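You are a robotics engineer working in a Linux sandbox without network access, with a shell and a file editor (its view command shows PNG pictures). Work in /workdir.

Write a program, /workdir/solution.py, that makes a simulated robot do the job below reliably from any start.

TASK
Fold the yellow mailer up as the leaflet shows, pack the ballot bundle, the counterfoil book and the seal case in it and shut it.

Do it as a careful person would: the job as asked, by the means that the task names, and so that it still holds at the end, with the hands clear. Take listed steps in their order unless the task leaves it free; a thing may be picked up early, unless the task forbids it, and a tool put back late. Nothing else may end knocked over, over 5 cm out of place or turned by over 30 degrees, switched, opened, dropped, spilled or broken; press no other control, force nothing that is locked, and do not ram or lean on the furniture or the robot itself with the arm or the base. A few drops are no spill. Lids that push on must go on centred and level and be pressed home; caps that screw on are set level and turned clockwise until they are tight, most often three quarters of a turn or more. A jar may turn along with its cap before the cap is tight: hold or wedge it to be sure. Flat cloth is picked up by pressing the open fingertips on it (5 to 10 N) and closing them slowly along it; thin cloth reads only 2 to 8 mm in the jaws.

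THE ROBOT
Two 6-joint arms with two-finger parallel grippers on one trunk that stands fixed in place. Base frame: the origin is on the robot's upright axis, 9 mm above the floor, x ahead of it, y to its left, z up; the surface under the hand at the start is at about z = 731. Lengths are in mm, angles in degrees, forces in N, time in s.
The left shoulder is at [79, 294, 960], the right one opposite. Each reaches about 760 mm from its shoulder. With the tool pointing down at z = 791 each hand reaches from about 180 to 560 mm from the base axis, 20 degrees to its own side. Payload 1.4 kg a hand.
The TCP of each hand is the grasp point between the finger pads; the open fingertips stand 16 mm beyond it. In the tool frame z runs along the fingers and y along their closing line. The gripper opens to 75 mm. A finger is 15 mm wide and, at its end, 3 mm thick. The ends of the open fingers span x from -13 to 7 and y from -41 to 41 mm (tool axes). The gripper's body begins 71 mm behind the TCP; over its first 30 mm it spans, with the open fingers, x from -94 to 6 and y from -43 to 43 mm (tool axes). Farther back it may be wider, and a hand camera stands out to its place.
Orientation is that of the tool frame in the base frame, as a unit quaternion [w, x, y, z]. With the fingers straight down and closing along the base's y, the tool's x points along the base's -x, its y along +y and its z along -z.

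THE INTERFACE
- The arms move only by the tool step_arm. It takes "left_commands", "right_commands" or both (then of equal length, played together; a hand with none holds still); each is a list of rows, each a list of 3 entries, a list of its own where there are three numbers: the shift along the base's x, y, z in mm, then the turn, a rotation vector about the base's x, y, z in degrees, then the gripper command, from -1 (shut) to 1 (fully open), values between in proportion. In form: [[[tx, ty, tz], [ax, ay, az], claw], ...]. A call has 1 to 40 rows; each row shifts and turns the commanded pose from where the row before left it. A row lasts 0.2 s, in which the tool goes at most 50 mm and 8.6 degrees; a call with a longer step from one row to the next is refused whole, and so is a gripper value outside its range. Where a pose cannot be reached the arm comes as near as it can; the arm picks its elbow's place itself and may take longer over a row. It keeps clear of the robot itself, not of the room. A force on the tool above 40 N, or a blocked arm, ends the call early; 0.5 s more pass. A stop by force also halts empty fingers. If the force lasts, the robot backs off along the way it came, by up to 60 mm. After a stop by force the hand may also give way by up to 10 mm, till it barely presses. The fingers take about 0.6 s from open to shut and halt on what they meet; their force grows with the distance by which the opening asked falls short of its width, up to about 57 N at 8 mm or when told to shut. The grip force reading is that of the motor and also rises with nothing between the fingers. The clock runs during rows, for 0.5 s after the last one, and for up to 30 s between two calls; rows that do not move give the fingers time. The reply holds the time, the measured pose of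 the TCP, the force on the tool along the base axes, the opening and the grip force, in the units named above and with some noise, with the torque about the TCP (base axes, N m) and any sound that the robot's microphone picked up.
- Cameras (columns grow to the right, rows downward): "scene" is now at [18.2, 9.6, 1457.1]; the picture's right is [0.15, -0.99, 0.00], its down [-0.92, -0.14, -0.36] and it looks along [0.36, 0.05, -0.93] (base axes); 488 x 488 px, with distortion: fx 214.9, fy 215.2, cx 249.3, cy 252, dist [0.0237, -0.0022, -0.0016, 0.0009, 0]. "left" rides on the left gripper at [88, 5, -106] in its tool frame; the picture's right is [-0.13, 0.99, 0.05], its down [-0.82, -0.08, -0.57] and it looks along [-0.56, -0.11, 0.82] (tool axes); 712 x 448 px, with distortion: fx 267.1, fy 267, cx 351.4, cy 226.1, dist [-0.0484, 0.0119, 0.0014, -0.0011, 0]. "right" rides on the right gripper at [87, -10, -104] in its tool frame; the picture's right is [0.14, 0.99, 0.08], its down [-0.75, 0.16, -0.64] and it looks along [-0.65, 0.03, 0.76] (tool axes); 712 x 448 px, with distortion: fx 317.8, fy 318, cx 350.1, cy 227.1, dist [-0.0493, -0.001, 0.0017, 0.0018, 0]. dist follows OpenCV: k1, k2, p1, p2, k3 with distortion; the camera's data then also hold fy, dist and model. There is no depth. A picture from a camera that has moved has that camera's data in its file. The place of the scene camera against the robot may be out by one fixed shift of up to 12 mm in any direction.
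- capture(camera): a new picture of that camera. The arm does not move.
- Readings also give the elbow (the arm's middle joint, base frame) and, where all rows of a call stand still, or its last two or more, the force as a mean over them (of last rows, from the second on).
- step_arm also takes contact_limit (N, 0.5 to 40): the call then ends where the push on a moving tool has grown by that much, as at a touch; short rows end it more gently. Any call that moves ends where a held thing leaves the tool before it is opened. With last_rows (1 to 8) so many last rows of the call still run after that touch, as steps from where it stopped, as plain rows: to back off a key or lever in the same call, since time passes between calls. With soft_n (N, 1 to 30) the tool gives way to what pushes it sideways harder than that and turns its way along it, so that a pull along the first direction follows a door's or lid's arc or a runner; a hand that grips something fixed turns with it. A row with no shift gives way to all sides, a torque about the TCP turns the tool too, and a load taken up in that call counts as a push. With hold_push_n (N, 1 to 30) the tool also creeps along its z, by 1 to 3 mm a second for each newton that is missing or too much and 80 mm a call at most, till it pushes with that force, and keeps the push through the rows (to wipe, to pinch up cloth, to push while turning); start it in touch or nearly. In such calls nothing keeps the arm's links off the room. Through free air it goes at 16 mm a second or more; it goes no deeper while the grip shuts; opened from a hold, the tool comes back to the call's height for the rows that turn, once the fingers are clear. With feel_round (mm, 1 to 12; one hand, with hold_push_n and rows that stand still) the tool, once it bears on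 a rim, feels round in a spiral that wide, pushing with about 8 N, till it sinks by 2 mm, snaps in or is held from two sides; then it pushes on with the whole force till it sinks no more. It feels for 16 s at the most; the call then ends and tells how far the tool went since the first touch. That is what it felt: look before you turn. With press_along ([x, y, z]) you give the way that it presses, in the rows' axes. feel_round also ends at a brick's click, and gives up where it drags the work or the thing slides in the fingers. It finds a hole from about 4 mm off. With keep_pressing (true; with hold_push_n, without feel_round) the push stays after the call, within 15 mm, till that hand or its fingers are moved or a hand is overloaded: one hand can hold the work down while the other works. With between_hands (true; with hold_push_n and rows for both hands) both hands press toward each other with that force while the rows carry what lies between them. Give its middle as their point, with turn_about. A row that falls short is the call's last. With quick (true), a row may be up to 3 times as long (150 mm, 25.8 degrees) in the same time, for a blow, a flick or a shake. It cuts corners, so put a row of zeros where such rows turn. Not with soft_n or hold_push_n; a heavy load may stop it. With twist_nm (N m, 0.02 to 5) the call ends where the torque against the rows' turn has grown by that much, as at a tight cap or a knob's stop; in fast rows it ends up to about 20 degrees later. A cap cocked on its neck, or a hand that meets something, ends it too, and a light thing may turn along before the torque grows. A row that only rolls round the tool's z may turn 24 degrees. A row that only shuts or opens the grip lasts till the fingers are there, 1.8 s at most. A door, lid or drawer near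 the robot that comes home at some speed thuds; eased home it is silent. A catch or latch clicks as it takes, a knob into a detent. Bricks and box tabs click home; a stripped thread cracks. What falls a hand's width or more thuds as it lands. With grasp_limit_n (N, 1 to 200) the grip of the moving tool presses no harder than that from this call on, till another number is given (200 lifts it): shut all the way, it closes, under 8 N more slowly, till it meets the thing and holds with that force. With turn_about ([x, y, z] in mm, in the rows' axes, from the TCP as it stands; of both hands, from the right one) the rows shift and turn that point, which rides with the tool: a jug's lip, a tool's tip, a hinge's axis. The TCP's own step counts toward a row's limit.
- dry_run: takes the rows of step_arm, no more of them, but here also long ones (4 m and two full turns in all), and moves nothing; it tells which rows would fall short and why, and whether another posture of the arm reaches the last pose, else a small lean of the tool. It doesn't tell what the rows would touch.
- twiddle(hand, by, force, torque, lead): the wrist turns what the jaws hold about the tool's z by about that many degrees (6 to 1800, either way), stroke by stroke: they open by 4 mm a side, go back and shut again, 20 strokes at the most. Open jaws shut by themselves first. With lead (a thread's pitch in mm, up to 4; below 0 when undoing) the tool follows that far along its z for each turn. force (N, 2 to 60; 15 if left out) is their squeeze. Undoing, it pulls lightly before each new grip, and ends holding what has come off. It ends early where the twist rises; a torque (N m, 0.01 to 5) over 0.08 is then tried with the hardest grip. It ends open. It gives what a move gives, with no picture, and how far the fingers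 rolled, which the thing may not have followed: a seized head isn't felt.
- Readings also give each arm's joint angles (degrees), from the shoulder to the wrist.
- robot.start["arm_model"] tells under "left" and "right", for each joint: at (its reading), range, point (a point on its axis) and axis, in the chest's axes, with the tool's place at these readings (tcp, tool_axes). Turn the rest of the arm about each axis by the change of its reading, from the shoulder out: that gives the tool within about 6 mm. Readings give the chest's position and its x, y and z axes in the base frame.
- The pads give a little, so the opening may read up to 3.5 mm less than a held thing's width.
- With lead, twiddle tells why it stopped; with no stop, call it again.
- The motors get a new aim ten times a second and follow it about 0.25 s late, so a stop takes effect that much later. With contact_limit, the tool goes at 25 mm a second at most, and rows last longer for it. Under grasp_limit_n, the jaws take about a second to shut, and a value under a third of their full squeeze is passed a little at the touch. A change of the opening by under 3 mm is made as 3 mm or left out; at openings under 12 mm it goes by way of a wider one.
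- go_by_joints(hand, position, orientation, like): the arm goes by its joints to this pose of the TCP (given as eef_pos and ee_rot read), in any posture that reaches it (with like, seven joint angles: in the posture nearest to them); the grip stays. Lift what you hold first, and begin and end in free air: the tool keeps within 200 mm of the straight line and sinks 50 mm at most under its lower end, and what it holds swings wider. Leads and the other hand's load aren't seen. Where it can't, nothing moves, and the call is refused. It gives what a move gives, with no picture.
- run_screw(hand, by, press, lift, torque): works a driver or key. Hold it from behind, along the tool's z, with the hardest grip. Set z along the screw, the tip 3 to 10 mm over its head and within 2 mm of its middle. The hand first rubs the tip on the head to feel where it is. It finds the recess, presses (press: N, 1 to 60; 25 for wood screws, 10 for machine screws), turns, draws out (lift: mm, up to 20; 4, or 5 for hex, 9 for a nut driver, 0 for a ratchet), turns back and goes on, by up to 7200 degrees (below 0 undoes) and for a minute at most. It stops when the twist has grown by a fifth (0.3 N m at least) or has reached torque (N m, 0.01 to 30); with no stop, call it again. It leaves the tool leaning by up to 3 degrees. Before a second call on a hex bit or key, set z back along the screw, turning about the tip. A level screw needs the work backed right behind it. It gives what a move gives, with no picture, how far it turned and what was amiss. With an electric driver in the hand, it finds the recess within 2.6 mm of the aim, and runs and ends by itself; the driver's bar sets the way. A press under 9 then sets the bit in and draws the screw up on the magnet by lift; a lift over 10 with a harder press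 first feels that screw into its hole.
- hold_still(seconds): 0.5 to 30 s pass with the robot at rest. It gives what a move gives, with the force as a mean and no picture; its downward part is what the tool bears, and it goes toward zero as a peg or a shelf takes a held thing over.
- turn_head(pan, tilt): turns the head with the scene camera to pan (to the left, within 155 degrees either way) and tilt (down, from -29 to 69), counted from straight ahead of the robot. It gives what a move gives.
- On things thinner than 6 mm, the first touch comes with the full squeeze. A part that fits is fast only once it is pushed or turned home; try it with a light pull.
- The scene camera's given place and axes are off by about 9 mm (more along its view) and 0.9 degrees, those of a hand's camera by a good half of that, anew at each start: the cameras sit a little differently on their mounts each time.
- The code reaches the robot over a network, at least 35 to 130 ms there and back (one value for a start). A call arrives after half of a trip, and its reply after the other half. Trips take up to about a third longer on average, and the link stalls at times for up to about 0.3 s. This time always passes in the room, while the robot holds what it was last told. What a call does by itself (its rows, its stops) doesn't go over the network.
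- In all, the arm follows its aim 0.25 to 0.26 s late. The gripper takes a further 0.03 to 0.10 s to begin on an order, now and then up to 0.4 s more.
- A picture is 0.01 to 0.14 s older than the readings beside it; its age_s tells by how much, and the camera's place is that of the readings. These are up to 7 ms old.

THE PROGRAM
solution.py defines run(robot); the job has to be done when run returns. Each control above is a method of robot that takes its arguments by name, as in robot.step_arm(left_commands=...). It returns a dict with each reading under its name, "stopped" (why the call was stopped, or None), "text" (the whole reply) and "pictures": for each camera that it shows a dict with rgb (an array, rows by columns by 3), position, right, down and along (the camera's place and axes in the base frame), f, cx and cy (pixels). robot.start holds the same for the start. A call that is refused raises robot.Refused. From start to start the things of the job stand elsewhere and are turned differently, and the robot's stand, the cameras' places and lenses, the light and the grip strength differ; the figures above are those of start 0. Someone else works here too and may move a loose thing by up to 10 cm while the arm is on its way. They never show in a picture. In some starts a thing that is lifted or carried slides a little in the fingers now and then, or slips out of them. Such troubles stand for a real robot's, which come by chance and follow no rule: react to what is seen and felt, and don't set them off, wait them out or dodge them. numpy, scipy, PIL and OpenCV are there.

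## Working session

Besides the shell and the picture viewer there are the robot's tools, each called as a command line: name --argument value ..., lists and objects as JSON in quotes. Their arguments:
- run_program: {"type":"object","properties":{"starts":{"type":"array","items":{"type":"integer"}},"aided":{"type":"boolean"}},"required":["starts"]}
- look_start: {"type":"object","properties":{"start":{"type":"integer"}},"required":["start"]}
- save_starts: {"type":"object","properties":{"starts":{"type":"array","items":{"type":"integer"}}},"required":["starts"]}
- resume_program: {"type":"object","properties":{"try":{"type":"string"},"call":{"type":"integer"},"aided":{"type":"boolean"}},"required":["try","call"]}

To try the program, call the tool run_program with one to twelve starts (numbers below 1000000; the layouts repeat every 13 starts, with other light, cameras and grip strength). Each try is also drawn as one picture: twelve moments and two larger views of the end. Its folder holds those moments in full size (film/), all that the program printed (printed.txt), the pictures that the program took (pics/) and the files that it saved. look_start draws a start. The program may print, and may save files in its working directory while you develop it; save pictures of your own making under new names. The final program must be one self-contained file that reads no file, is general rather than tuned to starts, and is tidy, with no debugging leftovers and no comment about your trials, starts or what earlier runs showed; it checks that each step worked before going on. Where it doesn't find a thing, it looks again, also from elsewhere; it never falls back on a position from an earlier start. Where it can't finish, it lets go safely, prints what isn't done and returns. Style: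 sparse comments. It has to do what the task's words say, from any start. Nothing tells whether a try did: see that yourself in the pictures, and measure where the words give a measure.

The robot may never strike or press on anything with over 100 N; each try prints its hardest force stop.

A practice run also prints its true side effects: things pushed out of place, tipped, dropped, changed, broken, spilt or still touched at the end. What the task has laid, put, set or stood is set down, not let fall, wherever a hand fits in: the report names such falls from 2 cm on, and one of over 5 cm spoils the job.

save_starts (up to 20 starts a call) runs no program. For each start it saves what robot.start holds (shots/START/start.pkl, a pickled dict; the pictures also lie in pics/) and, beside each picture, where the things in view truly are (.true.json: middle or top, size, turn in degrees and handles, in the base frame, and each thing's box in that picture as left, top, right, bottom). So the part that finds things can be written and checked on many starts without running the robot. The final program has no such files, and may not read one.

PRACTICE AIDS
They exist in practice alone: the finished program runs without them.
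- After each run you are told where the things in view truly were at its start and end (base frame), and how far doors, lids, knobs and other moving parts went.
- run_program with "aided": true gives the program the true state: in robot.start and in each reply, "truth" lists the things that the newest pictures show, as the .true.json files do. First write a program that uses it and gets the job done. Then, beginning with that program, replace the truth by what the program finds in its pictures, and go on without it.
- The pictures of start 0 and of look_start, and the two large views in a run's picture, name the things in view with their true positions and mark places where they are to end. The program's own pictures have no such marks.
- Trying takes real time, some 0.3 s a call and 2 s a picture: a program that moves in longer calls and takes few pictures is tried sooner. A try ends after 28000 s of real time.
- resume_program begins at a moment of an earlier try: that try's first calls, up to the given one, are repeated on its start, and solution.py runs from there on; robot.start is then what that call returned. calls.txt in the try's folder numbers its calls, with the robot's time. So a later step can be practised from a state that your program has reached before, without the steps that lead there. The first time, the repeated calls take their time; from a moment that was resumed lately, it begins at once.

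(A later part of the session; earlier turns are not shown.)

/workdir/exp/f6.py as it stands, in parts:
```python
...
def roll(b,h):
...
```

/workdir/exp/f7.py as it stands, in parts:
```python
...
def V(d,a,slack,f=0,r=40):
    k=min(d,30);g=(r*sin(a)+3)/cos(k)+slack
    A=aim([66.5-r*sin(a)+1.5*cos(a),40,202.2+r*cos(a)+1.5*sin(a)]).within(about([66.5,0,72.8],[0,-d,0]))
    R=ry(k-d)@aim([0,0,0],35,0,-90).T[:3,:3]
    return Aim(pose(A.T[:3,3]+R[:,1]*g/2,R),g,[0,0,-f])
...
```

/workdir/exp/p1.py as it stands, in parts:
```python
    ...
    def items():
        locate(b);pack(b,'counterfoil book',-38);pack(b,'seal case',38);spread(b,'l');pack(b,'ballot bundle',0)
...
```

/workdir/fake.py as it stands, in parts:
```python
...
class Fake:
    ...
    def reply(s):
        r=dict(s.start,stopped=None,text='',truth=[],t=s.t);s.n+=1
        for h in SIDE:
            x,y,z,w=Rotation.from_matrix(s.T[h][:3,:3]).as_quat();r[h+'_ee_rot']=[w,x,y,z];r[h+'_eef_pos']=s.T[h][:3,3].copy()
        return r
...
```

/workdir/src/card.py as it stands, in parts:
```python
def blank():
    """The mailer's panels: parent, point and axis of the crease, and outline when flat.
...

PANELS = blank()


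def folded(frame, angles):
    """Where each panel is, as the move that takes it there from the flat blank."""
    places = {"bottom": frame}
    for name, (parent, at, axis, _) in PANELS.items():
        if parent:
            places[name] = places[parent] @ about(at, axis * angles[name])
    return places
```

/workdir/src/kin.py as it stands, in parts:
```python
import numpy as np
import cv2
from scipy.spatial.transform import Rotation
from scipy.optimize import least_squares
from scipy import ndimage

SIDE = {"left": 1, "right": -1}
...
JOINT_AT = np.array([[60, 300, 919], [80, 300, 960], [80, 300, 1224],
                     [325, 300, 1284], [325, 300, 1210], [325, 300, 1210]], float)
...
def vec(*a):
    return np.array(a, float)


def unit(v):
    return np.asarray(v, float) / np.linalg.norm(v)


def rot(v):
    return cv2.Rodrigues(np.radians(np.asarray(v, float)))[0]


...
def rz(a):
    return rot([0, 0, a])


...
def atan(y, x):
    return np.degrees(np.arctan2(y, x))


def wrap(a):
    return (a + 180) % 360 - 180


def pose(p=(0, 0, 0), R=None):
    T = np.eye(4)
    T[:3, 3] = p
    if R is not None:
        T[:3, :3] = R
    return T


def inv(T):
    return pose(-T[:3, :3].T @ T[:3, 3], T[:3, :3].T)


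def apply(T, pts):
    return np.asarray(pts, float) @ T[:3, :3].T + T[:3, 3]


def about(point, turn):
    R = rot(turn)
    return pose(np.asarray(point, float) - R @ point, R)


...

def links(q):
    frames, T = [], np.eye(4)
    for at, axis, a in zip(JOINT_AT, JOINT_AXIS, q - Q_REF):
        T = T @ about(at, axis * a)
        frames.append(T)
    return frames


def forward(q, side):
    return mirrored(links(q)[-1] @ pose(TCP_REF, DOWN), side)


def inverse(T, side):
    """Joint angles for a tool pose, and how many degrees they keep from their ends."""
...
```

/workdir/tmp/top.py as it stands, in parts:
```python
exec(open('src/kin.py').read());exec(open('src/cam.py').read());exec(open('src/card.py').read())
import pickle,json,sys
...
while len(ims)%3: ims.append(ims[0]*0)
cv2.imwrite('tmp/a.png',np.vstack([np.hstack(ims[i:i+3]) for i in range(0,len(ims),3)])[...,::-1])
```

```bash
cd /workdir && python3 - <<'E'
s=open('src/kin.py').read()
s=s.replace('''import numpy as np
import cv2
from scipy.spatial.transform import Rotation
from scipy.optimize import least_squares
from scipy import ndimage
''','''"""Folds the yellow mailer, packs the three election items into it and shuts it."""
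import cv2
import numpy as np
from scipy import ndimage
from scipy.spatial.transform import Rotation
''')
s=s.replace('''def unit(v):
    return np.asarray(v, float) / np.linalg.norm(v)
''','''def norm(v):
    return np.linalg.norm(v, axis=-1)


def unit(v):
    return np.asarray(v, float) / np.maximum(norm(v), 1e-9)[..., None]


def dot(a, b):
    return np.sum(a * b, -1)


def lookup(x, *rows):
    """Interpolates in a table whose first column is x."""
    rows = np.array(rows, float)
    return [np.interp(x, rows[:, 0], column) for column in rows.T[1:]]
''')
s=s.replace('''def inv(T):''','''def heading(T):
    return atan(T[1, 0], T[0, 0])


def inv(T):''')
s=s.replace('''def links(q):''','''def twist(A, B):
    """The small move from pose A to pose B, as a shift and a turn about the origin."""
    D = B @ inv(A)
    return np.r_[D[:3, 3], D[2, 1], D[0, 2], D[1, 0]]


def reading(reply, hand):
    w, x, y, z = reply[hand + "_ee_rot"]
    return pose(reply[hand + "_eef_pos"], Rotation.from_quat([x, y, z, w]).as_matrix())


def links(q):''')
s+='''

def bulk(q, side, opening):
    """Balls (centre, radius) that fill the gripper, and those that fill the rest of the arm."""
    gripper = [(x, y, -85, 33) for x in (-20, -70) for y in (-25, 25)]
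    for z, out, radius, xs in ((12, 2, 6, (0,)), (3, 4, 7, (1, -9)), (-7, 6, 9, (0, -14)), (-19, 8, 11, (-2, -16, -30)),
                               (-35, 11, 15, (-4, -26, -48)), (-56, 14, 22, (-8, -44, -80))):
        gripper += [(x, s * (opening / 2 + out), z, radius) for x in xs for s in (1, -1)]
    wrist = [(-44, 0, z, 38) for z in range(-240, -100, 30)] + [(-90, 0, -166, 42), (95, 0, -118, 30)]
    balls = np.array(gripper + wrist + [(x, 0, -117, 15) for x in (10, 30, 50, 70)], float)
    balls[:, :3] = apply(forward(q, side), balls[:, :3])
    joints = [apply(T, at) * [1, side, 1] for T, at in zip(links(q), JOINT_AT)]
    arm = [(*p, 68) for a, b in zip(joints[1:3], joints[2:4]) for p in np.linspace(a, b, 7)]
    return balls[:len(gripper)], np.vstack([balls[len(gripper):], arm])
'''
open('src/kin.py','w').write(s)
s=open('src/card.py').read()
s=s[:s.index('PANELS = blank()')]+'''PANELS = blank()
NAMES = list(PANELS)
CREASES = NAMES[1:]


def hangs_on(name, crease):
    return name == crease or (name is not None and hangs_on(PANELS[name][0], crease))


def panel_map():
    """The flat blank as a picture of panel numbers, one pixel to the millimetre."""
    cells = np.full((700, 700), 255, np.uint8)
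    for number, (*_, outline) in enumerate(PANELS.values()):
        cv2.fillPoly(cells, [np.round(outline[:, :2] + 350).astype(np.int32)], number)
    return cells


def rim_points():
    """Rows of panel number, place, outward direction and whether the point lies on a crease."""
    rows = []
    for number, (*_, outline) in enumerate(PANELS.values()):
        turning = np.sign(cv2.contourArea(outline[:, :2].astype(np.float32), True))
        for a, b in zip(outline, np.roll(outline, -1, 0)):
            out, count = turning * unit(np.cross(b - a, [0, 0, 1])), int(norm(b - a) / 5)
            for k in range(count if count > 1 else 0):
                p = a + (b - a) * (k + 0.5) / count
                crease = any(NAMES[number] in (name, parent) and norm(np.cross(p - at, axis)) < 0.1
                             for name, (parent, at, axis, _) in PANELS.items() if parent)
                if not (abs(p[1]) > 258 and 18 < abs(p[0]) < 50):
                    rows.append((number, *p, *out, crease))
    return np.array(rows)


CARRIES = np.array([[hangs_on(name, crease) for name in NAMES] for crease in CREASES])
PANEL_MAP = panel_map()
RIM = rim_points()


def folded(frame, angles):
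    """Where each panel is, as the move that takes it there from the flat blank."""
    places = {"bottom": frame}
    for name, (parent, at, axis, _) in PANELS.items():
        if parent:
            places[name] = places[parent] @ about(at, axis * angles[name])
    return np.array(list(places.values()))


def cast(places, eye, rays):
    """How far along each ray each panel is met."""
    back = np.linalg.inv(places)
    start, way = back[:, :3, :3] @ eye + back[:, :3, 3], rays @ back[:, :3, :3].transpose(0, 2, 1)
    far = -start[:, 2:] / (way[..., 2] + 1e-9)
    cell = np.clip(start[:, None, :2] + far[..., None] * way[..., :2] + 350.5, 0, 699).astype(int)
    hit = (PANEL_MAP[cell[..., 1], cell[..., 0]] == np.arange(len(places))[:, None]) & (far > 0)
    return np.where(hit, far, np.inf)
'''
open('src/card.py','w').write(s)
E
cat > src/cam.py <<'E'


def yellowness(rgb):
    return (rgb[..., 1] - rgb[..., 2]) / (rgb[..., 1] + rgb[..., 2] + 20)


class View:
    """A picture with its lens, its place and the parts of the robot that stand in it."""

    def __init__(self, camera, picture, reply):
        self.camera = camera
        self.rgb = cv2.GaussianBlur(np.asarray(picture["rgb"], np.float32), (0, 0), 0.7)
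        self.f = vec(picture["f"], picture.get("fy", picture["f"]))
        self.centre = vec(picture["cx"], picture["cy"])
        self.dist = np.array(picture.get("dist", np.zeros(5)), float)
        u, _, vt = np.linalg.svd(np.array([picture["right"], picture["down"], picture["along"]], float).T)
        self.mount = pose(picture["position"], u @ vt)
        self.joints = {hand: inverse(reading(reply, hand), side)[0] for hand, side in SIDE.items()}
        self.opening = {hand: reply[hand + "_opening"] for hand in SIDE}
        self.play = np.zeros(6)
        if camera in SIDE:
            self.mount = inv(reading(reply, camera)) @ self.mount

    def on_mount(self, errors):
        return pose(errors[6:9]) @ self.mount @ pose(R=rot(errors[9:]))

    def placed(self, errors):
        """The camera's pose, given six joint offsets and the shift and turn of its mount."""
        if self.camera not in SIDE:
            return self.on_mount(errors)
        return forward(self.joints[self.camera] + errors[:6] + self.play, SIDE[self.camera]) @ self.on_mount(errors)

    def settle(self, errors):
        self.T = self.placed(errors[self.camera])
        self.eye = self.T[:3, 3]
        parts = []
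        for hand, side in SIDE.items():
            own = hand == self.camera
            gripper, arm = bulk(self.joints[hand] + errors[hand][:6] + own * self.play, side, self.opening[hand])
            parts += [gripper] if own else [gripper, arm]
        self.balls = np.vstack(parts)

    def project(self, points, T=None):
        p = apply(inv(self.T if T is None else T), points)
        z = np.maximum(p[..., 2], 1.0)
        x, y = p[..., 0] / z, p[..., 1] / z
        r = np.minimum(x * x + y * y, 3.5)
        k1, k2, p1, p2, k3 = self.dist
        k = 1 + r * (k1 + r * (k2 + r * k3))
        return np.stack([x * k + 2 * p1 * x * y + p2 * (r + 2 * x * x),
                         y * k + p1 * (r + 2 * y * y) + 2 * p2 * x * y], -1) * self.f + self.centre

    def sample(self, pixels):
        return cv2.remap(self.rgb, pixels.astype(np.float32), None, cv2.INTER_LINEAR, borderMode=cv2.BORDER_REPLICATE)

    def sees(self, points):
        """Which points are in the picture and not behind the robot."""
        pixels, centres, radii = self.project(points), self.balls[:, :3] - self.eye, self.balls[:, 3] + 3
        along = unit(points - self.eye) @ centres.T
        hidden = (dot(centres, centres) - along ** 2 < radii ** 2) & (along > 0)
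        hidden &= along - radii < norm(points - self.eye)[..., None]
        return ((pixels > 3) & (pixels < vec(*self.rgb.shape[1::-1]) - 4)).all(-1) & ~hidden.any(-1)


class Edges:
    """The edges of the mailer that a view should show, and how strongly it shows an edge beside each."""

    def __init__(self, view, places, reach, panels=None):
        rim = RIM if panels is None else RIM[panels[RIM[:, 0].astype(int)]]
        panel, crease = rim[:, 0].astype(int), rim[:, 7] > 0
        R, each = places[panel, :3, :3], np.arange(len(rim))
        point, out, face = dot(R, rim[:, None, 1:4]) + places[panel, :3, 3], dot(R, rim[:, None, 4:7]), R[..., 2]
        normal = unit(np.cross(np.cross(out, face), point - view.eye))
        normal *= np.where(dot(normal, out) < 0, -1, 1)[:, None]
        within = cast(places, view.eye, point - 1.5 * out - view.eye)
        within[panel, each] = np.inf
        point += normal * 1.5 * np.where(crease, 1, abs(dot(normal, face)))[:, None]
        pixel = view.project(point)
        step = view.project(point + normal) - pixel
        scale = np.maximum(norm(step), 1e-3)
        beyond = cast(places, view.eye, point + normal * (2 + 1.5 / scale)[:, None] - view.eye)
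        free, gap = np.isinf(beyond.min(0)), (beyond.min(0) - 1) * norm(point - view.eye)
        behind = places[beyond.argmin(0)]
        level = (abs(dot(behind[:, :3, 2], face)) > 0.97) & (abs(dot(behind[:, :3, 2], point - behind[:, :3, 3])) < 4)
        keep = (within.min(0) > 0.998) & (free | ~level & (crease | (gap > -3))) & view.sees(point)
        self.panel, self.point, self.normal, self.free, self.scale = (a[keep] for a in (panel, point, normal, free, scale))
        self.length = np.minimum(norm(np.cross(np.cross(out, face), unit(point - view.eye)))[keep] * self.scale * 2, 1)
        self.offset = self.strength = np.zeros(0)
        if keep.any():
            self.search(view, pixel[keep], unit(step[keep]), np.clip(reach * self.scale, 1.5, 50))

    def search(self, view, pixel, way, reach):
        offsets = np.arange(-np.ceil(reach.max()) - 2.5, np.ceil(reach.max()) + 2.6, 0.5)
        rgb = view.sample(pixel[:, None] + way[:, None] * offsets[:, None])
        yellow, offsets, each = yellowness(rgb), offsets[4:-4], np.arange(len(pixel))
        contrast = norm(rgb[:, 2:-6] - rgb[:, 6:-2]) / (np.maximum(norm(rgb[:, :-8]), norm(rgb[:, 8:])) + 20)
        drop = yellow[:, :-8] - yellow[:, 8:]
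        gate = np.where(self.free[:, None], (drop - 0.02) / 0.06, 2 - abs(drop) / 0.12)
        gate = np.clip(np.minimum(gate, (yellow[:, :-8] - 0.2) / 0.06), 0, 1)
        strength = gate * contrast / (contrast + np.where(self.free, 0.08, 0.06)[:, None])
        peak = (contrast[:, 1:-1] >= contrast[:, :-2]) & (contrast[:, 1:-1] >= contrast[:, 2:])
        near = np.exp(-0.5 * (offsets[1:-1] / reach[:, None]) ** 2) * (abs(offsets[1:-1]) <= reach[:, None])
        merit = strength[:, 1:-1] * near * peak
        k = merit.argmax(1) + 1
        a, b, c = (contrast[each, k + i] for i in (-1, 0, 1))
        self.offset = (offsets[k] + np.clip(0.25 * (a - c) / np.minimum(a - 2 * b + c, -1e-6), -0.5, 0.5)) / self.scale
        self.strength = merit.max(1)
E
cat > src/eyes.py <<'E'


CAMERAS = ("left", "right", "scene")
PLAY = vec(0.15, 0.2, 0.2, 0.3, 0.3, 0.3)
CELL = 4.0
GRID = np.stack(np.meshgrid(np.arange(40, 1000, CELL), np.arange(-760, 761, CELL), indexing="ij"), -1)


def cell_of(points):
    return np.round((np.asarray(points)[..., :2] - GRID[0, 0]) / CELL).astype(np.int32)


def cover(polygons):
    """The cells of the table's grid that lie under these polygons."""
    cells = np.zeros(GRID.shape[:2], np.uint8)
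    for polygon in polygons:
        cv2.fillPoly(cells, [np.ascontiguousarray(cell_of(polygon)[:, ::-1])], 1)
    return cells > 0


def shadow(frame, angles, eye=vec(0, 0, 1e6)):
    """The cells of the table that the mailer hides from an eye."""
    corners = [apply(T, panel[3]) for T, panel in zip(folded(frame, angles), PANELS.values())]
    return cover([eye + (c - eye) * (frame[2, 3] - eye[2]) / (c[:, 2:] - eye[2]) for c in corners])


class Tracker:
    """Fits the mailer's pose and folds to pictures, and with them the errors of arms and cameras."""

    def __init__(self, table):
        self.errors = {camera: np.zeros(12) for camera in CAMERAS}
        self.frame = pose([400, 0, table + 1.5])
        self.fold = dict.fromkeys(CREASES, 0.0)
        hand = np.repeat([1.0, 2.0, 4.5, 0.4], 3)
        self.known = np.diag(1 / np.r_[hand, hand, np.repeat([1, 1, 11, 0.7], 3), 15] ** 2)

    def nudge(self, views, step):
        for i, camera in enumerate(CAMERAS):
            self.errors[camera] = self.errors[camera] + step[12 * i:12 * i + 12]
        self.frame = pose(self.frame[:3, 3] + step[[37, 38, 36]], rz(heading(self.frame) + step[39]))
        self.fold = {name: self.fold[name] + change for name, change in zip(CREASES, step[40:])}
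        for i, view in enumerate(views):
            view.play = view.play + step[56 + 6 * i:62 + 6 * i]
            view.settle(self.errors)

    def fit(self, views, reaches, loose=(), learn=False):
        """Least squares over 36 camera errors, the height, place and heading, 16 creases and each view's play."""
        slack = [30 if name in loose else 3 if abs(self.fold[name]) > 6 else 0.7 for name in CREASES]
        prior = np.diag(1 / np.r_[np.full(37, 1e-3), 50, 50, 20, slack, np.tile(PLAY, len(views))] ** 2)
        if learn:
            prior[:37, :37] = self.known
        moved = np.concatenate([np.zeros(56)] + [view.play for view in views])
        for reach in reaches:
            normal, right = prior.copy(), -prior @ moved
            places = folded(self.frame, self.fold)
            axes = [(self.frame[:3, 3], vec(0, 0, 1))]
            axes += [(apply(T, at), T[:3, :3] @ axis) for T, (_, at, axis, _) in list(zip(places, PANELS.values()))[1:]]
            turns = np.radians([np.r_[np.cross(at, axis), axis] for at, axis in axes]).T
            for i, view in enumerate(views):
                edges, first = Edges(view, places, reach), 12 * CAMERAS.index(view.camera)
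                lever = np.c_[edges.normal, np.cross(edges.point, edges.normal)]
                shifts = [twist(view.T, view.placed(self.errors[view.camera] + e)) for e in np.eye(12) * 1e-3]
                J = np.zeros((len(lever), len(prior)))
                J[:, first:first + 12] = -1e3 * lever @ np.transpose(shifts)
                J[:, 56 + 6 * i:62 + 6 * i] = J[:, first:first + 6]
                J[:, [37, 38, 36]] = edges.normal
                J[:, 39:56] = lever @ turns
                J[:, 40:56] *= CARRIES[:, edges.panel].T
                noise = np.sqrt(0.6 + (0.3 / edges.scale) ** 2 + (reach / 8) ** 2)
                weight = edges.length * edges.strength ** 2 * np.where(edges.free, 1, 0.5 if reach < 9 else 0)
                weight /= (2.5 * noise) ** 2 + edges.offset ** 2
                normal += J.T @ (J * weight[:, None])
                right += J.T @ (weight * edges.offset)
            step = np.linalg.solve(normal, right)
            moved += step
            self.nudge(views, step)
        spread = np.linalg.inv(normal)
        self.doubt = dict(zip(CREASES, np.sqrt(np.diag(spread)[40:])))
        if learn:
            self.known = np.linalg.inv(spread[:37, :37])

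    def agreement(self, view):
        """The share of the mailer's outline that the view shows where it should be."""
        edges = Edges(view, folded(self.frame, self.fold), 3)
        length = edges.length * edges.free
        return (length @ (edges.strength > 0.3) + 2) / (length.sum() + 3)

    def support(self, views, crease, **angles):
        """How well the views bear out the edges of all that hangs on a crease."""
        places, total = folded(self.frame, {**self.fold, **angles}), 0.0
        for view in views:
            edges = Edges(view, places, 3, CARRIES[CREASES.index(crease)])
            total += edges.length @ (edges.strength - 0.3)
        return total

    def sweep(self, views, crease, low, high):
        self.fold[crease] = max(np.arange(low, high, 3.0), key=lambda a: self.support(views, crease, **{crease: a}))

    def search(self, view):
        """Finds the mailer anywhere on the table, folded as it was last seen."""
        points = np.dstack([GRID, np.full(GRID.shape[:2], self.frame[2, 3])])
        rgb = view.sample(view.project(points))
        yellow = np.clip(np.minimum(rgb[..., 0], rgb[..., 1]) - rgb[..., 2], 0, None)
        best = -np.inf
        for turn in range(-180, 180, 5):
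            frame = pose([*np.clip(self.frame[:2, 3], [400, -300], [600, 300]), self.frame[2, 3]], rz(turn))
            shape = shadow(frame, self.fold, view.eye).astype(np.float32)
            shape -= cv2.GaussianBlur(shape, (0, 0), 6)
            row, column = cell_of(frame[:3, 3]).tolist()
            match = cv2.filter2D(yellow, -1, shape / norm(shape.ravel()), anchor=(column, row),
                                 borderType=cv2.BORDER_CONSTANT)
            if match.max() > best:
                best, found = match.max(), pose(points.reshape(-1, 3)[match.argmax()], rz(turn))
        self.frame = found
E
cat > tmp/viz.py <<'E'
for _f in('kin','card','cam','eyes'): exec(open(f'/workdir/src/{_f}.py').read())
import pickle,json,sys,glob,time,copy
np.set_printoptions(precision=1,suppress=True,linewidth=200)
def overlay(tr,v,sc=1.,crop=True):
    e=Edges(v,folded(tr.frame,tr.fold),3);k=sc*(2.3 if v.camera=='scene' else 1)
    im=cv2.resize((255*(v.rgb/255.)**.7).astype(np.uint8),None,fx=k,fy=k,interpolation=cv2.INTER_CUBIC)
    for p,f,s in zip((v.project(e.point)+.5)*k-.5,e.free,e.strength):
        cv2.circle(im,(int(p[0]*16),int(p[1]*16)),20,((0,255,0) if f else (0,200,255)) if s>.3 else ((255,0,0) if f else (255,0,255)),-1,cv2.LINE_AA,4)
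    W,H=int(round(712*sc)),int(round(448*sc))
    if v.camera=='scene':
        c=v.project(apply(tr.frame,[50,0,40]))*k;return cv2.getRectSubPix(im,(W,H),(float(int(c[0]))+.5,float(int(c[1]))+.5))
    return cv2.resize(np.ascontiguousarray(im[::-1,::-1]),(W,H))
def sheet(ims,cols=3,name='tmp/a.png'):
    ims=list(ims)
    while len(ims)%cols: ims.append(ims[0]*0)
    cv2.imwrite(name,np.vstack([np.hstack(ims[i:i+cols]) for i in range(0,len(ims),cols)])[...,::-1])
def label(im,t):
    im=np.ascontiguousarray(im);cv2.putText(im,str(t),(4,14),0,.5,(0,255,255),1);return im
def truths(n):
    T={}
    for f in glob.glob(f'/workdir/shots/{n}/pics/*.true.json'): T.update({t['name']:t for t in json.load(open(f))['things']})
    return T
SHOTS=sorted(int(d.split('/')[-1]) for d in glob.glob('/workdir/shots/*'))
E
cat > tmp/t2.py <<'E'
exec(open('tmp/viz.py').read())
ims=[]
for n in SHOTS:
    S=pickle.load(open(f'shots/{n}/start.pkl','rb'));m=truths(n)['yellow mailer']
    tr=Tracker(740);V=[View(c,S['pictures'][c],S) for c in CAMERAS]
    for v in V: v.settle(tr.errors)
    t=time.time();tr.search(V[2]);t1=time.time()-t;tr.fit(V[2:],(20,12,8,5))
    a=tr.frame[:3,3]-m['centre'],wrap(heading(tr.frame)-m['yaw']-90),tr.agreement(V[2])
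    t=time.time();tr.fit(V,(50,40,30,20,12,8,5,3,3),learn=True)
    print(n,a[0],'%.1f %.2f'%a[1:],tr.frame[:3,3]-m['centre'],np.array([100*tr.agreement(v) for v in V]).round(),tr.errors['left'][:6],tr.errors['right'][:6],'%.1f %.1f'%(t1,time.time()-t))
    if n in(0,9,12,22): ims+=[overlay(tr,v,.7) for v in V]
sheet(ims)
E
python3 tmp/t2.py
```

```text
0 [ 2.3 -0.5  8.5] 0.8 0.95 [ 0.2 -2.7 -1.9] [99. 94. 97.] [ 0.4 -0.6 -0.   0.6  1.6  0.5] [0.3 1.2 0.3 0.4 0.5 2.4] 0.5 0.2
1 [  4.5 -12.1   8.5] 0.6 0.98 [ 0.8  4.  -1.2] [91. 99. 97.] [-0.1  0.7  0.6  0.9  0.3  1. ] [-0.2 -0.6 -0.4  1.6 -0.7 -0.3] 0.5 0.2
2 [10.9  8.9 -2.5] 0.0 0.95 [3.3 5.5 4.1] [96. 97. 94.] [-0.5 -0.  -0.5  1.  -0.3  1.5] [ 0.7 -0.   0.  -2.9  1.  -1.5] 0.5 0.2
3 [ 5.  26.5 -5.5] -0.7 0.93 [ 8.4 -0.9  4.8] [99. 99. 97.] [ 0.2 -1.4 -0.6  0.7 -0.6 -1.5] [-0.2  0.2 -0.1 -2.   2.   0.3] 0.5 0.2
4 [-8.4 13.4  4.5] -0.2 0.89 [-4.1  2.3  8.8] [96. 97. 90.] [-0.  -0.3 -0.  -0.8 -0.  -0.8] [-0.1  0.1  0.2  1.5  0.5 -0.4] 0.5 0.2
5 [ 7.6  6.9 -6.5] 0.4 0.97 [-2.9 -1.1 -0. ] [98. 98. 97.] [ 0.5 -0.5  0.1 -1.2 -0.3  1. ] [-0.3  1.7  0.3  1.6  2.2 -0.6] 0.5 0.2
6 [-4.3  4.  -9.5] 0.7 0.76 [-5.4 -1.   3. ] [98. 98. 81.] [-0.3  0.1  0.4 -1.3  1.3  1.1] [ 0.6 -0.  -0.4  1.2  2.5 -4.1] 0.5 0.2
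7 [ 4.2 14.7 -0.5] -0.4 0.89 [-0.9  0.2  2.5] [99. 99. 98.] [-1.2 -0.   0.   0.6 -2.1  3.7] [-0.3  0.3  0.3  1.5  0.7  0.2] 0.5 0.2
8 [-10.5   6.8   9.5] -0.7 0.96 [-2.1 -1.9  9.6] [97. 99. 95.] [ 0.2  0.   0.   0.2  1.  -2.4] [ 0.3 -0.7 -0.3 -0.4  1.6 -0. ] 0.5 0.2
9 [-11.3   2.1   0.5] -0.3 0.92 [-4.2  5.3  6.6] [99. 99. 90.] [ 0.4  0.3  0.1  1.3  3.7 -0.2] [ 0.5 -0.1  0.  -0.3 -0.1 -0.4] 0.5 0.2
10 [30.1 16.1 -0.5] 0.8 0.55 [8.3 1.4 9.4] [87. 94. 69.] [ 1.1  0.  -0.  -0.9  0.7 -2.5] [ 1.  -0.5 -0.7 -2.   2.6 -2.6] 0.5 0.2
11 [26.6  4.4  3.5] -0.1 0.55 [ 3.8 -3.4  8.6] [98. 97. 87.] [ 0.4 -1.3 -0.5 -2.2  0.9 -1.1] [-1.2 -0.1 -0.2  0.9  0.1  0.8] 0.5 0.2
12 [18.9  2.4 -9.5] -0.3 0.90 [ 6.6 -0.9 -2.7] [96. 93. 93.] [ 0.1 -0.5 -0.2 -0.2  0.3  1.6] [-0.2  0.7  0.1 -1.1  1.6  2.3] 0.5 0.2
13 [ 0.3 15.6 -7.5] -0.4 0.81 [1.5 2.3 1.9] [97. 94. 94.] [ 0.1 -0.2 -0.1 -0.   1.2  0.5] [-0.   0.1  0.1  1.2  2.3  1.9] 0.5 0.2
14 [ 3.9 11.1  9.5] -0.2 0.92 [-9.6 -0.2 -2.8] [95. 96. 94.] [ 0.   0.4  0.2  1.2  0.5 -0.1] [-0.2  0.5  0.1  0.9 -0.8  0.5] 0.5 0.2
15 [ 2.2 -3.7  4.5] -0.2 0.97 [1.5 0.6 4.1] [99. 98. 97.] [-0.3  0.5 -0.3  1.  -1.   1.1] [ 1.2 -0.5  0.  -2.   1.  -1.4] 0.5 0.2
16 [ 7.2  4.4 -8.5] -1.6 0.95 [13.1 -0.8  2. ] [99. 99. 98.] [-0.   0.1 -0.2 -1.4 -1.3 -2. ] [ 0.2 -1.  -0.4 -0.8  1.8  0.4] 0.5 0.2
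17 [  9.9 -11.6   9.5] -0.7 0.87 [ 0.6 -0.3  4.5] [98. 98. 86.] [ 0.2 -0.1 -0.1 -1.   0.  -0.9] [-0.6 -0.   0.   1.3  0.1  0.7] 0.5 0.2
18 [-1.9 11.1 -0.5] 0.6 0.98 [-9.7 -9.4 -1.3] [95. 98. 97.] [-0.5  0.1  0.2 -0.3 -0.6 -0.7] [-0.2  1.   0.4  2.9  2.4 -0.7] 0.5 0.2
19 [  8.6 -22.   -2.5] 1.4 0.49 [2.2 1.2 2.6] [91. 96. 74.] [ 0.8 -0.9 -0.1  0.1  1.7  1.6] [ 0.5  0.3 -0.2  0.6  2.9 -3.6] 0.5 0.2
20 [-10.2  15.8   4.5] -0.0 0.91 [-3.9 -1.9  3.6] [98. 96. 95.] [-1.3  0.   0.3  0.8 -1.6  3.3] [-0.7  0.2  0.2  1.6  0.4  0.5] 0.5 0.2
21 [15.8  0.3 -1.5] -0.8 0.39 [-4.7  2.7  1.9] [36. 35. 41.] [ 0.5  0.5  0.1 -0.2  1.2 -1. ] [ 0.1  0.1 -0.2 -0.7  0.8 -0.2] 0.5 0.2
22 [ 2.  16.9 -3.5] -0.2 0.88 [-2.3  5.6  0.7] [97. 98. 88.] [-0.1  0.1  0.1  1.   3.8 -0.3] [ 0.3  0.2 -0.  -0.6 -0.4 -1. ] 0.5 0.2
23 [10.   6.6  8.5] -0.0 0.52 [ 7.7 -2.9  3.4] [92. 83. 60.] [ 1.2  0.2 -0.5 -1.8  1.4 -3.1] [ 1.7 -0.4 -0.5 -2.3  2.4 -2. ] 0.5 0.2
24 [-3.7  2.1  5.5] 0.4 0.85 [ 6.8 -0.2  4.8] [98. 98. 84.] [ 0.7 -1.  -0.2 -1.5 -0.1 -1.1] [-0.4  0.3 -0.2  0.8 -0.1  0.4] 0.5 0.2
25 [ 0.2 -0.8  6.5] -0.2 0.92 [5.8 0.  3.7] [97. 93. 93.] [-0.3 -0.5 -0.5 -0.5  0.1  2. ] [-0.3  0.  -0.  -0.1  1.2  1.7] 0.5 0.2
26 [0.9 6.  2.5] -1.3 0.96 [-0.7 -2.1 -0.6] [93. 97. 94.] [ 0.8 -0.3 -0.3  0.   1.9 -0.4] [-0.4  1.3  0.5  0.5  2.2  3.3] 0.5 0.2
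35 [ 1.6 15.9 -2.5] -0.4 0.83 [-1.4  8.4  2.5] [96. 96. 90.] [ 0.   0.2  0.1  0.8  3.8 -0.1] [ 0.5 -0.3 -0.1  0.1 -0.5 -0.5] 0.5 0.2
36 [10.2 22.7 -9.5] 0.7 0.59 [0.8 2.7 6.3] [96. 97. 74.] [ 1.  -0.1  0.  -0.7  0.8 -3.1] [ 1.3 -0.2 -0.6 -2.5  3.  -2.6] 0.5 0.2
37 [10.2 10.8  9.5] -0.7 0.78 [ 4.2  6.1 10. ] [96. 96. 79.] [ 0.7 -0.8 -0.3 -2.4  0.4 -1.8] [-0.7  0.3 -0.1  0.1  0.1  0.7] 0.5 0.2
38 [ 7.7  4.6 -0.5] -0.3 0.98 [ 1.  -1.3  3.5] [95. 99. 98.] [-0.4  0.1 -0.3 -1.3  0.3  2.5] [ 0.  -0.4 -0.3  0.2  1.1  2.2] 0.5 0.2
48 [11.7  7.  -7.5] 0.1 0.35 [ 6.2 -2.2 11.4] [32. 41. 44.] [0.1 0.  0.1 0.3 0.6 0.5] [ 0.2 -0.4 -0.   0.  -0.7 -0.3] 0.5 0.2
49 [3.6 6.  3.5] -0.0 0.62 [6.2 1.  7.6] [98. 94. 74.] [ 0.6 -0.4 -0.4 -0.4  1.9 -3.5] [ 0.9 -0.8 -0.5 -2.4  2.5 -2.6] 0.5 0.2
```

View /workdir/tmp/a.png

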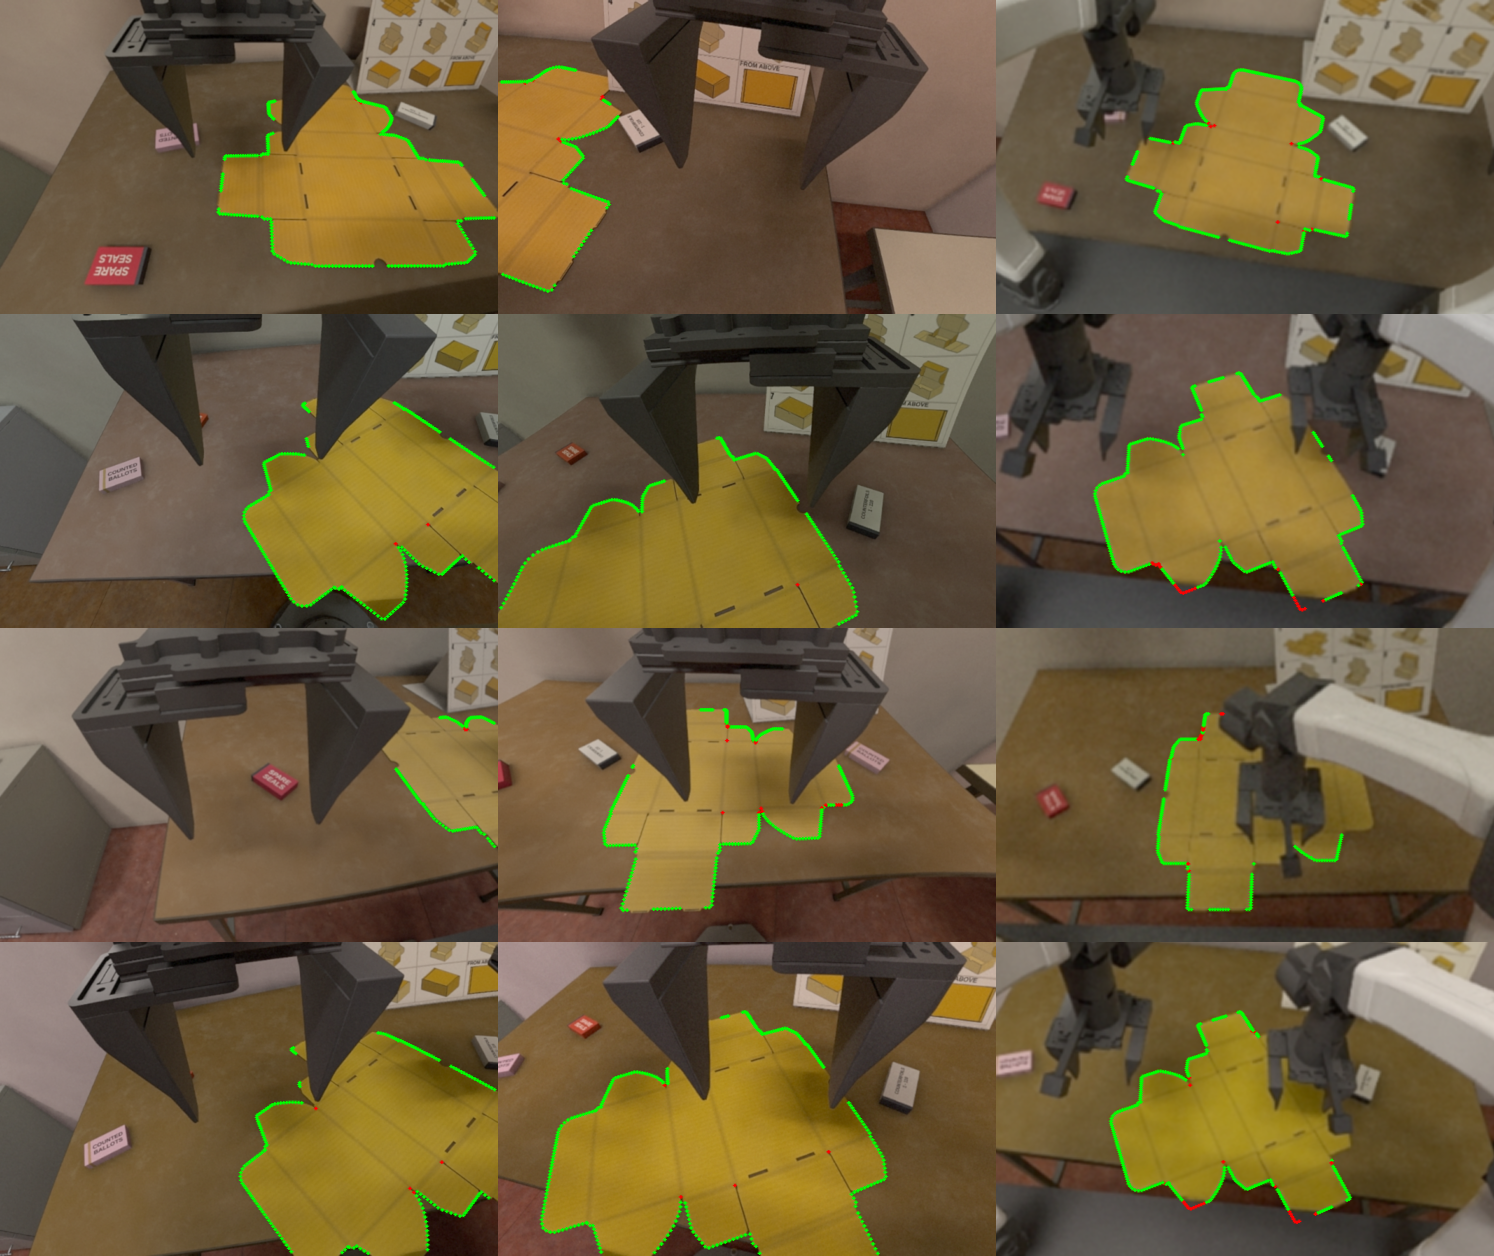

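```bash
cd /workdir && sed -i 's/^for n in SHOTS:/for n in (map(int,sys.argv[1:]) if sys.argv[1:] else SHOTS):/; s/if n in(0,9,12,22): /if sys.argv[1:]: /; s/^sheet(ims)/if ims: sheet(ims)/' tmp/t2.py && python3 tmp/t2.py 21 48 23
```

```text
21 [15.8  0.3 -1.5] -0.8 0.39 [-4.7  2.7  1.9] [36. 35. 41.] [ 0.5  0.5  0.1 -0.2  1.2 -1. ] [ 0.1  0.1 -0.2 -0.7  0.8 -0.2] 0.5 0.2
48 [11.7  7.  -7.5] 0.1 0.35 [ 6.2 -2.2 11.4] [32. 41. 44.] [0.1 0.  0.1 0.3 0.6 0.5] [ 0.2 -0.4 -0.   0.  -0.7 -0.3] 0.5 0.2
23 [10.   6.6  8.5] -0.0 0.52 [ 7.7 -2.9  3.4] [92. 83. 60.] [ 1.2  0.2 -0.5 -1.8  1.4 -3.1] [ 1.7 -0.4 -0.5 -2.3  2.4 -2. ] 0.5 0.2
```

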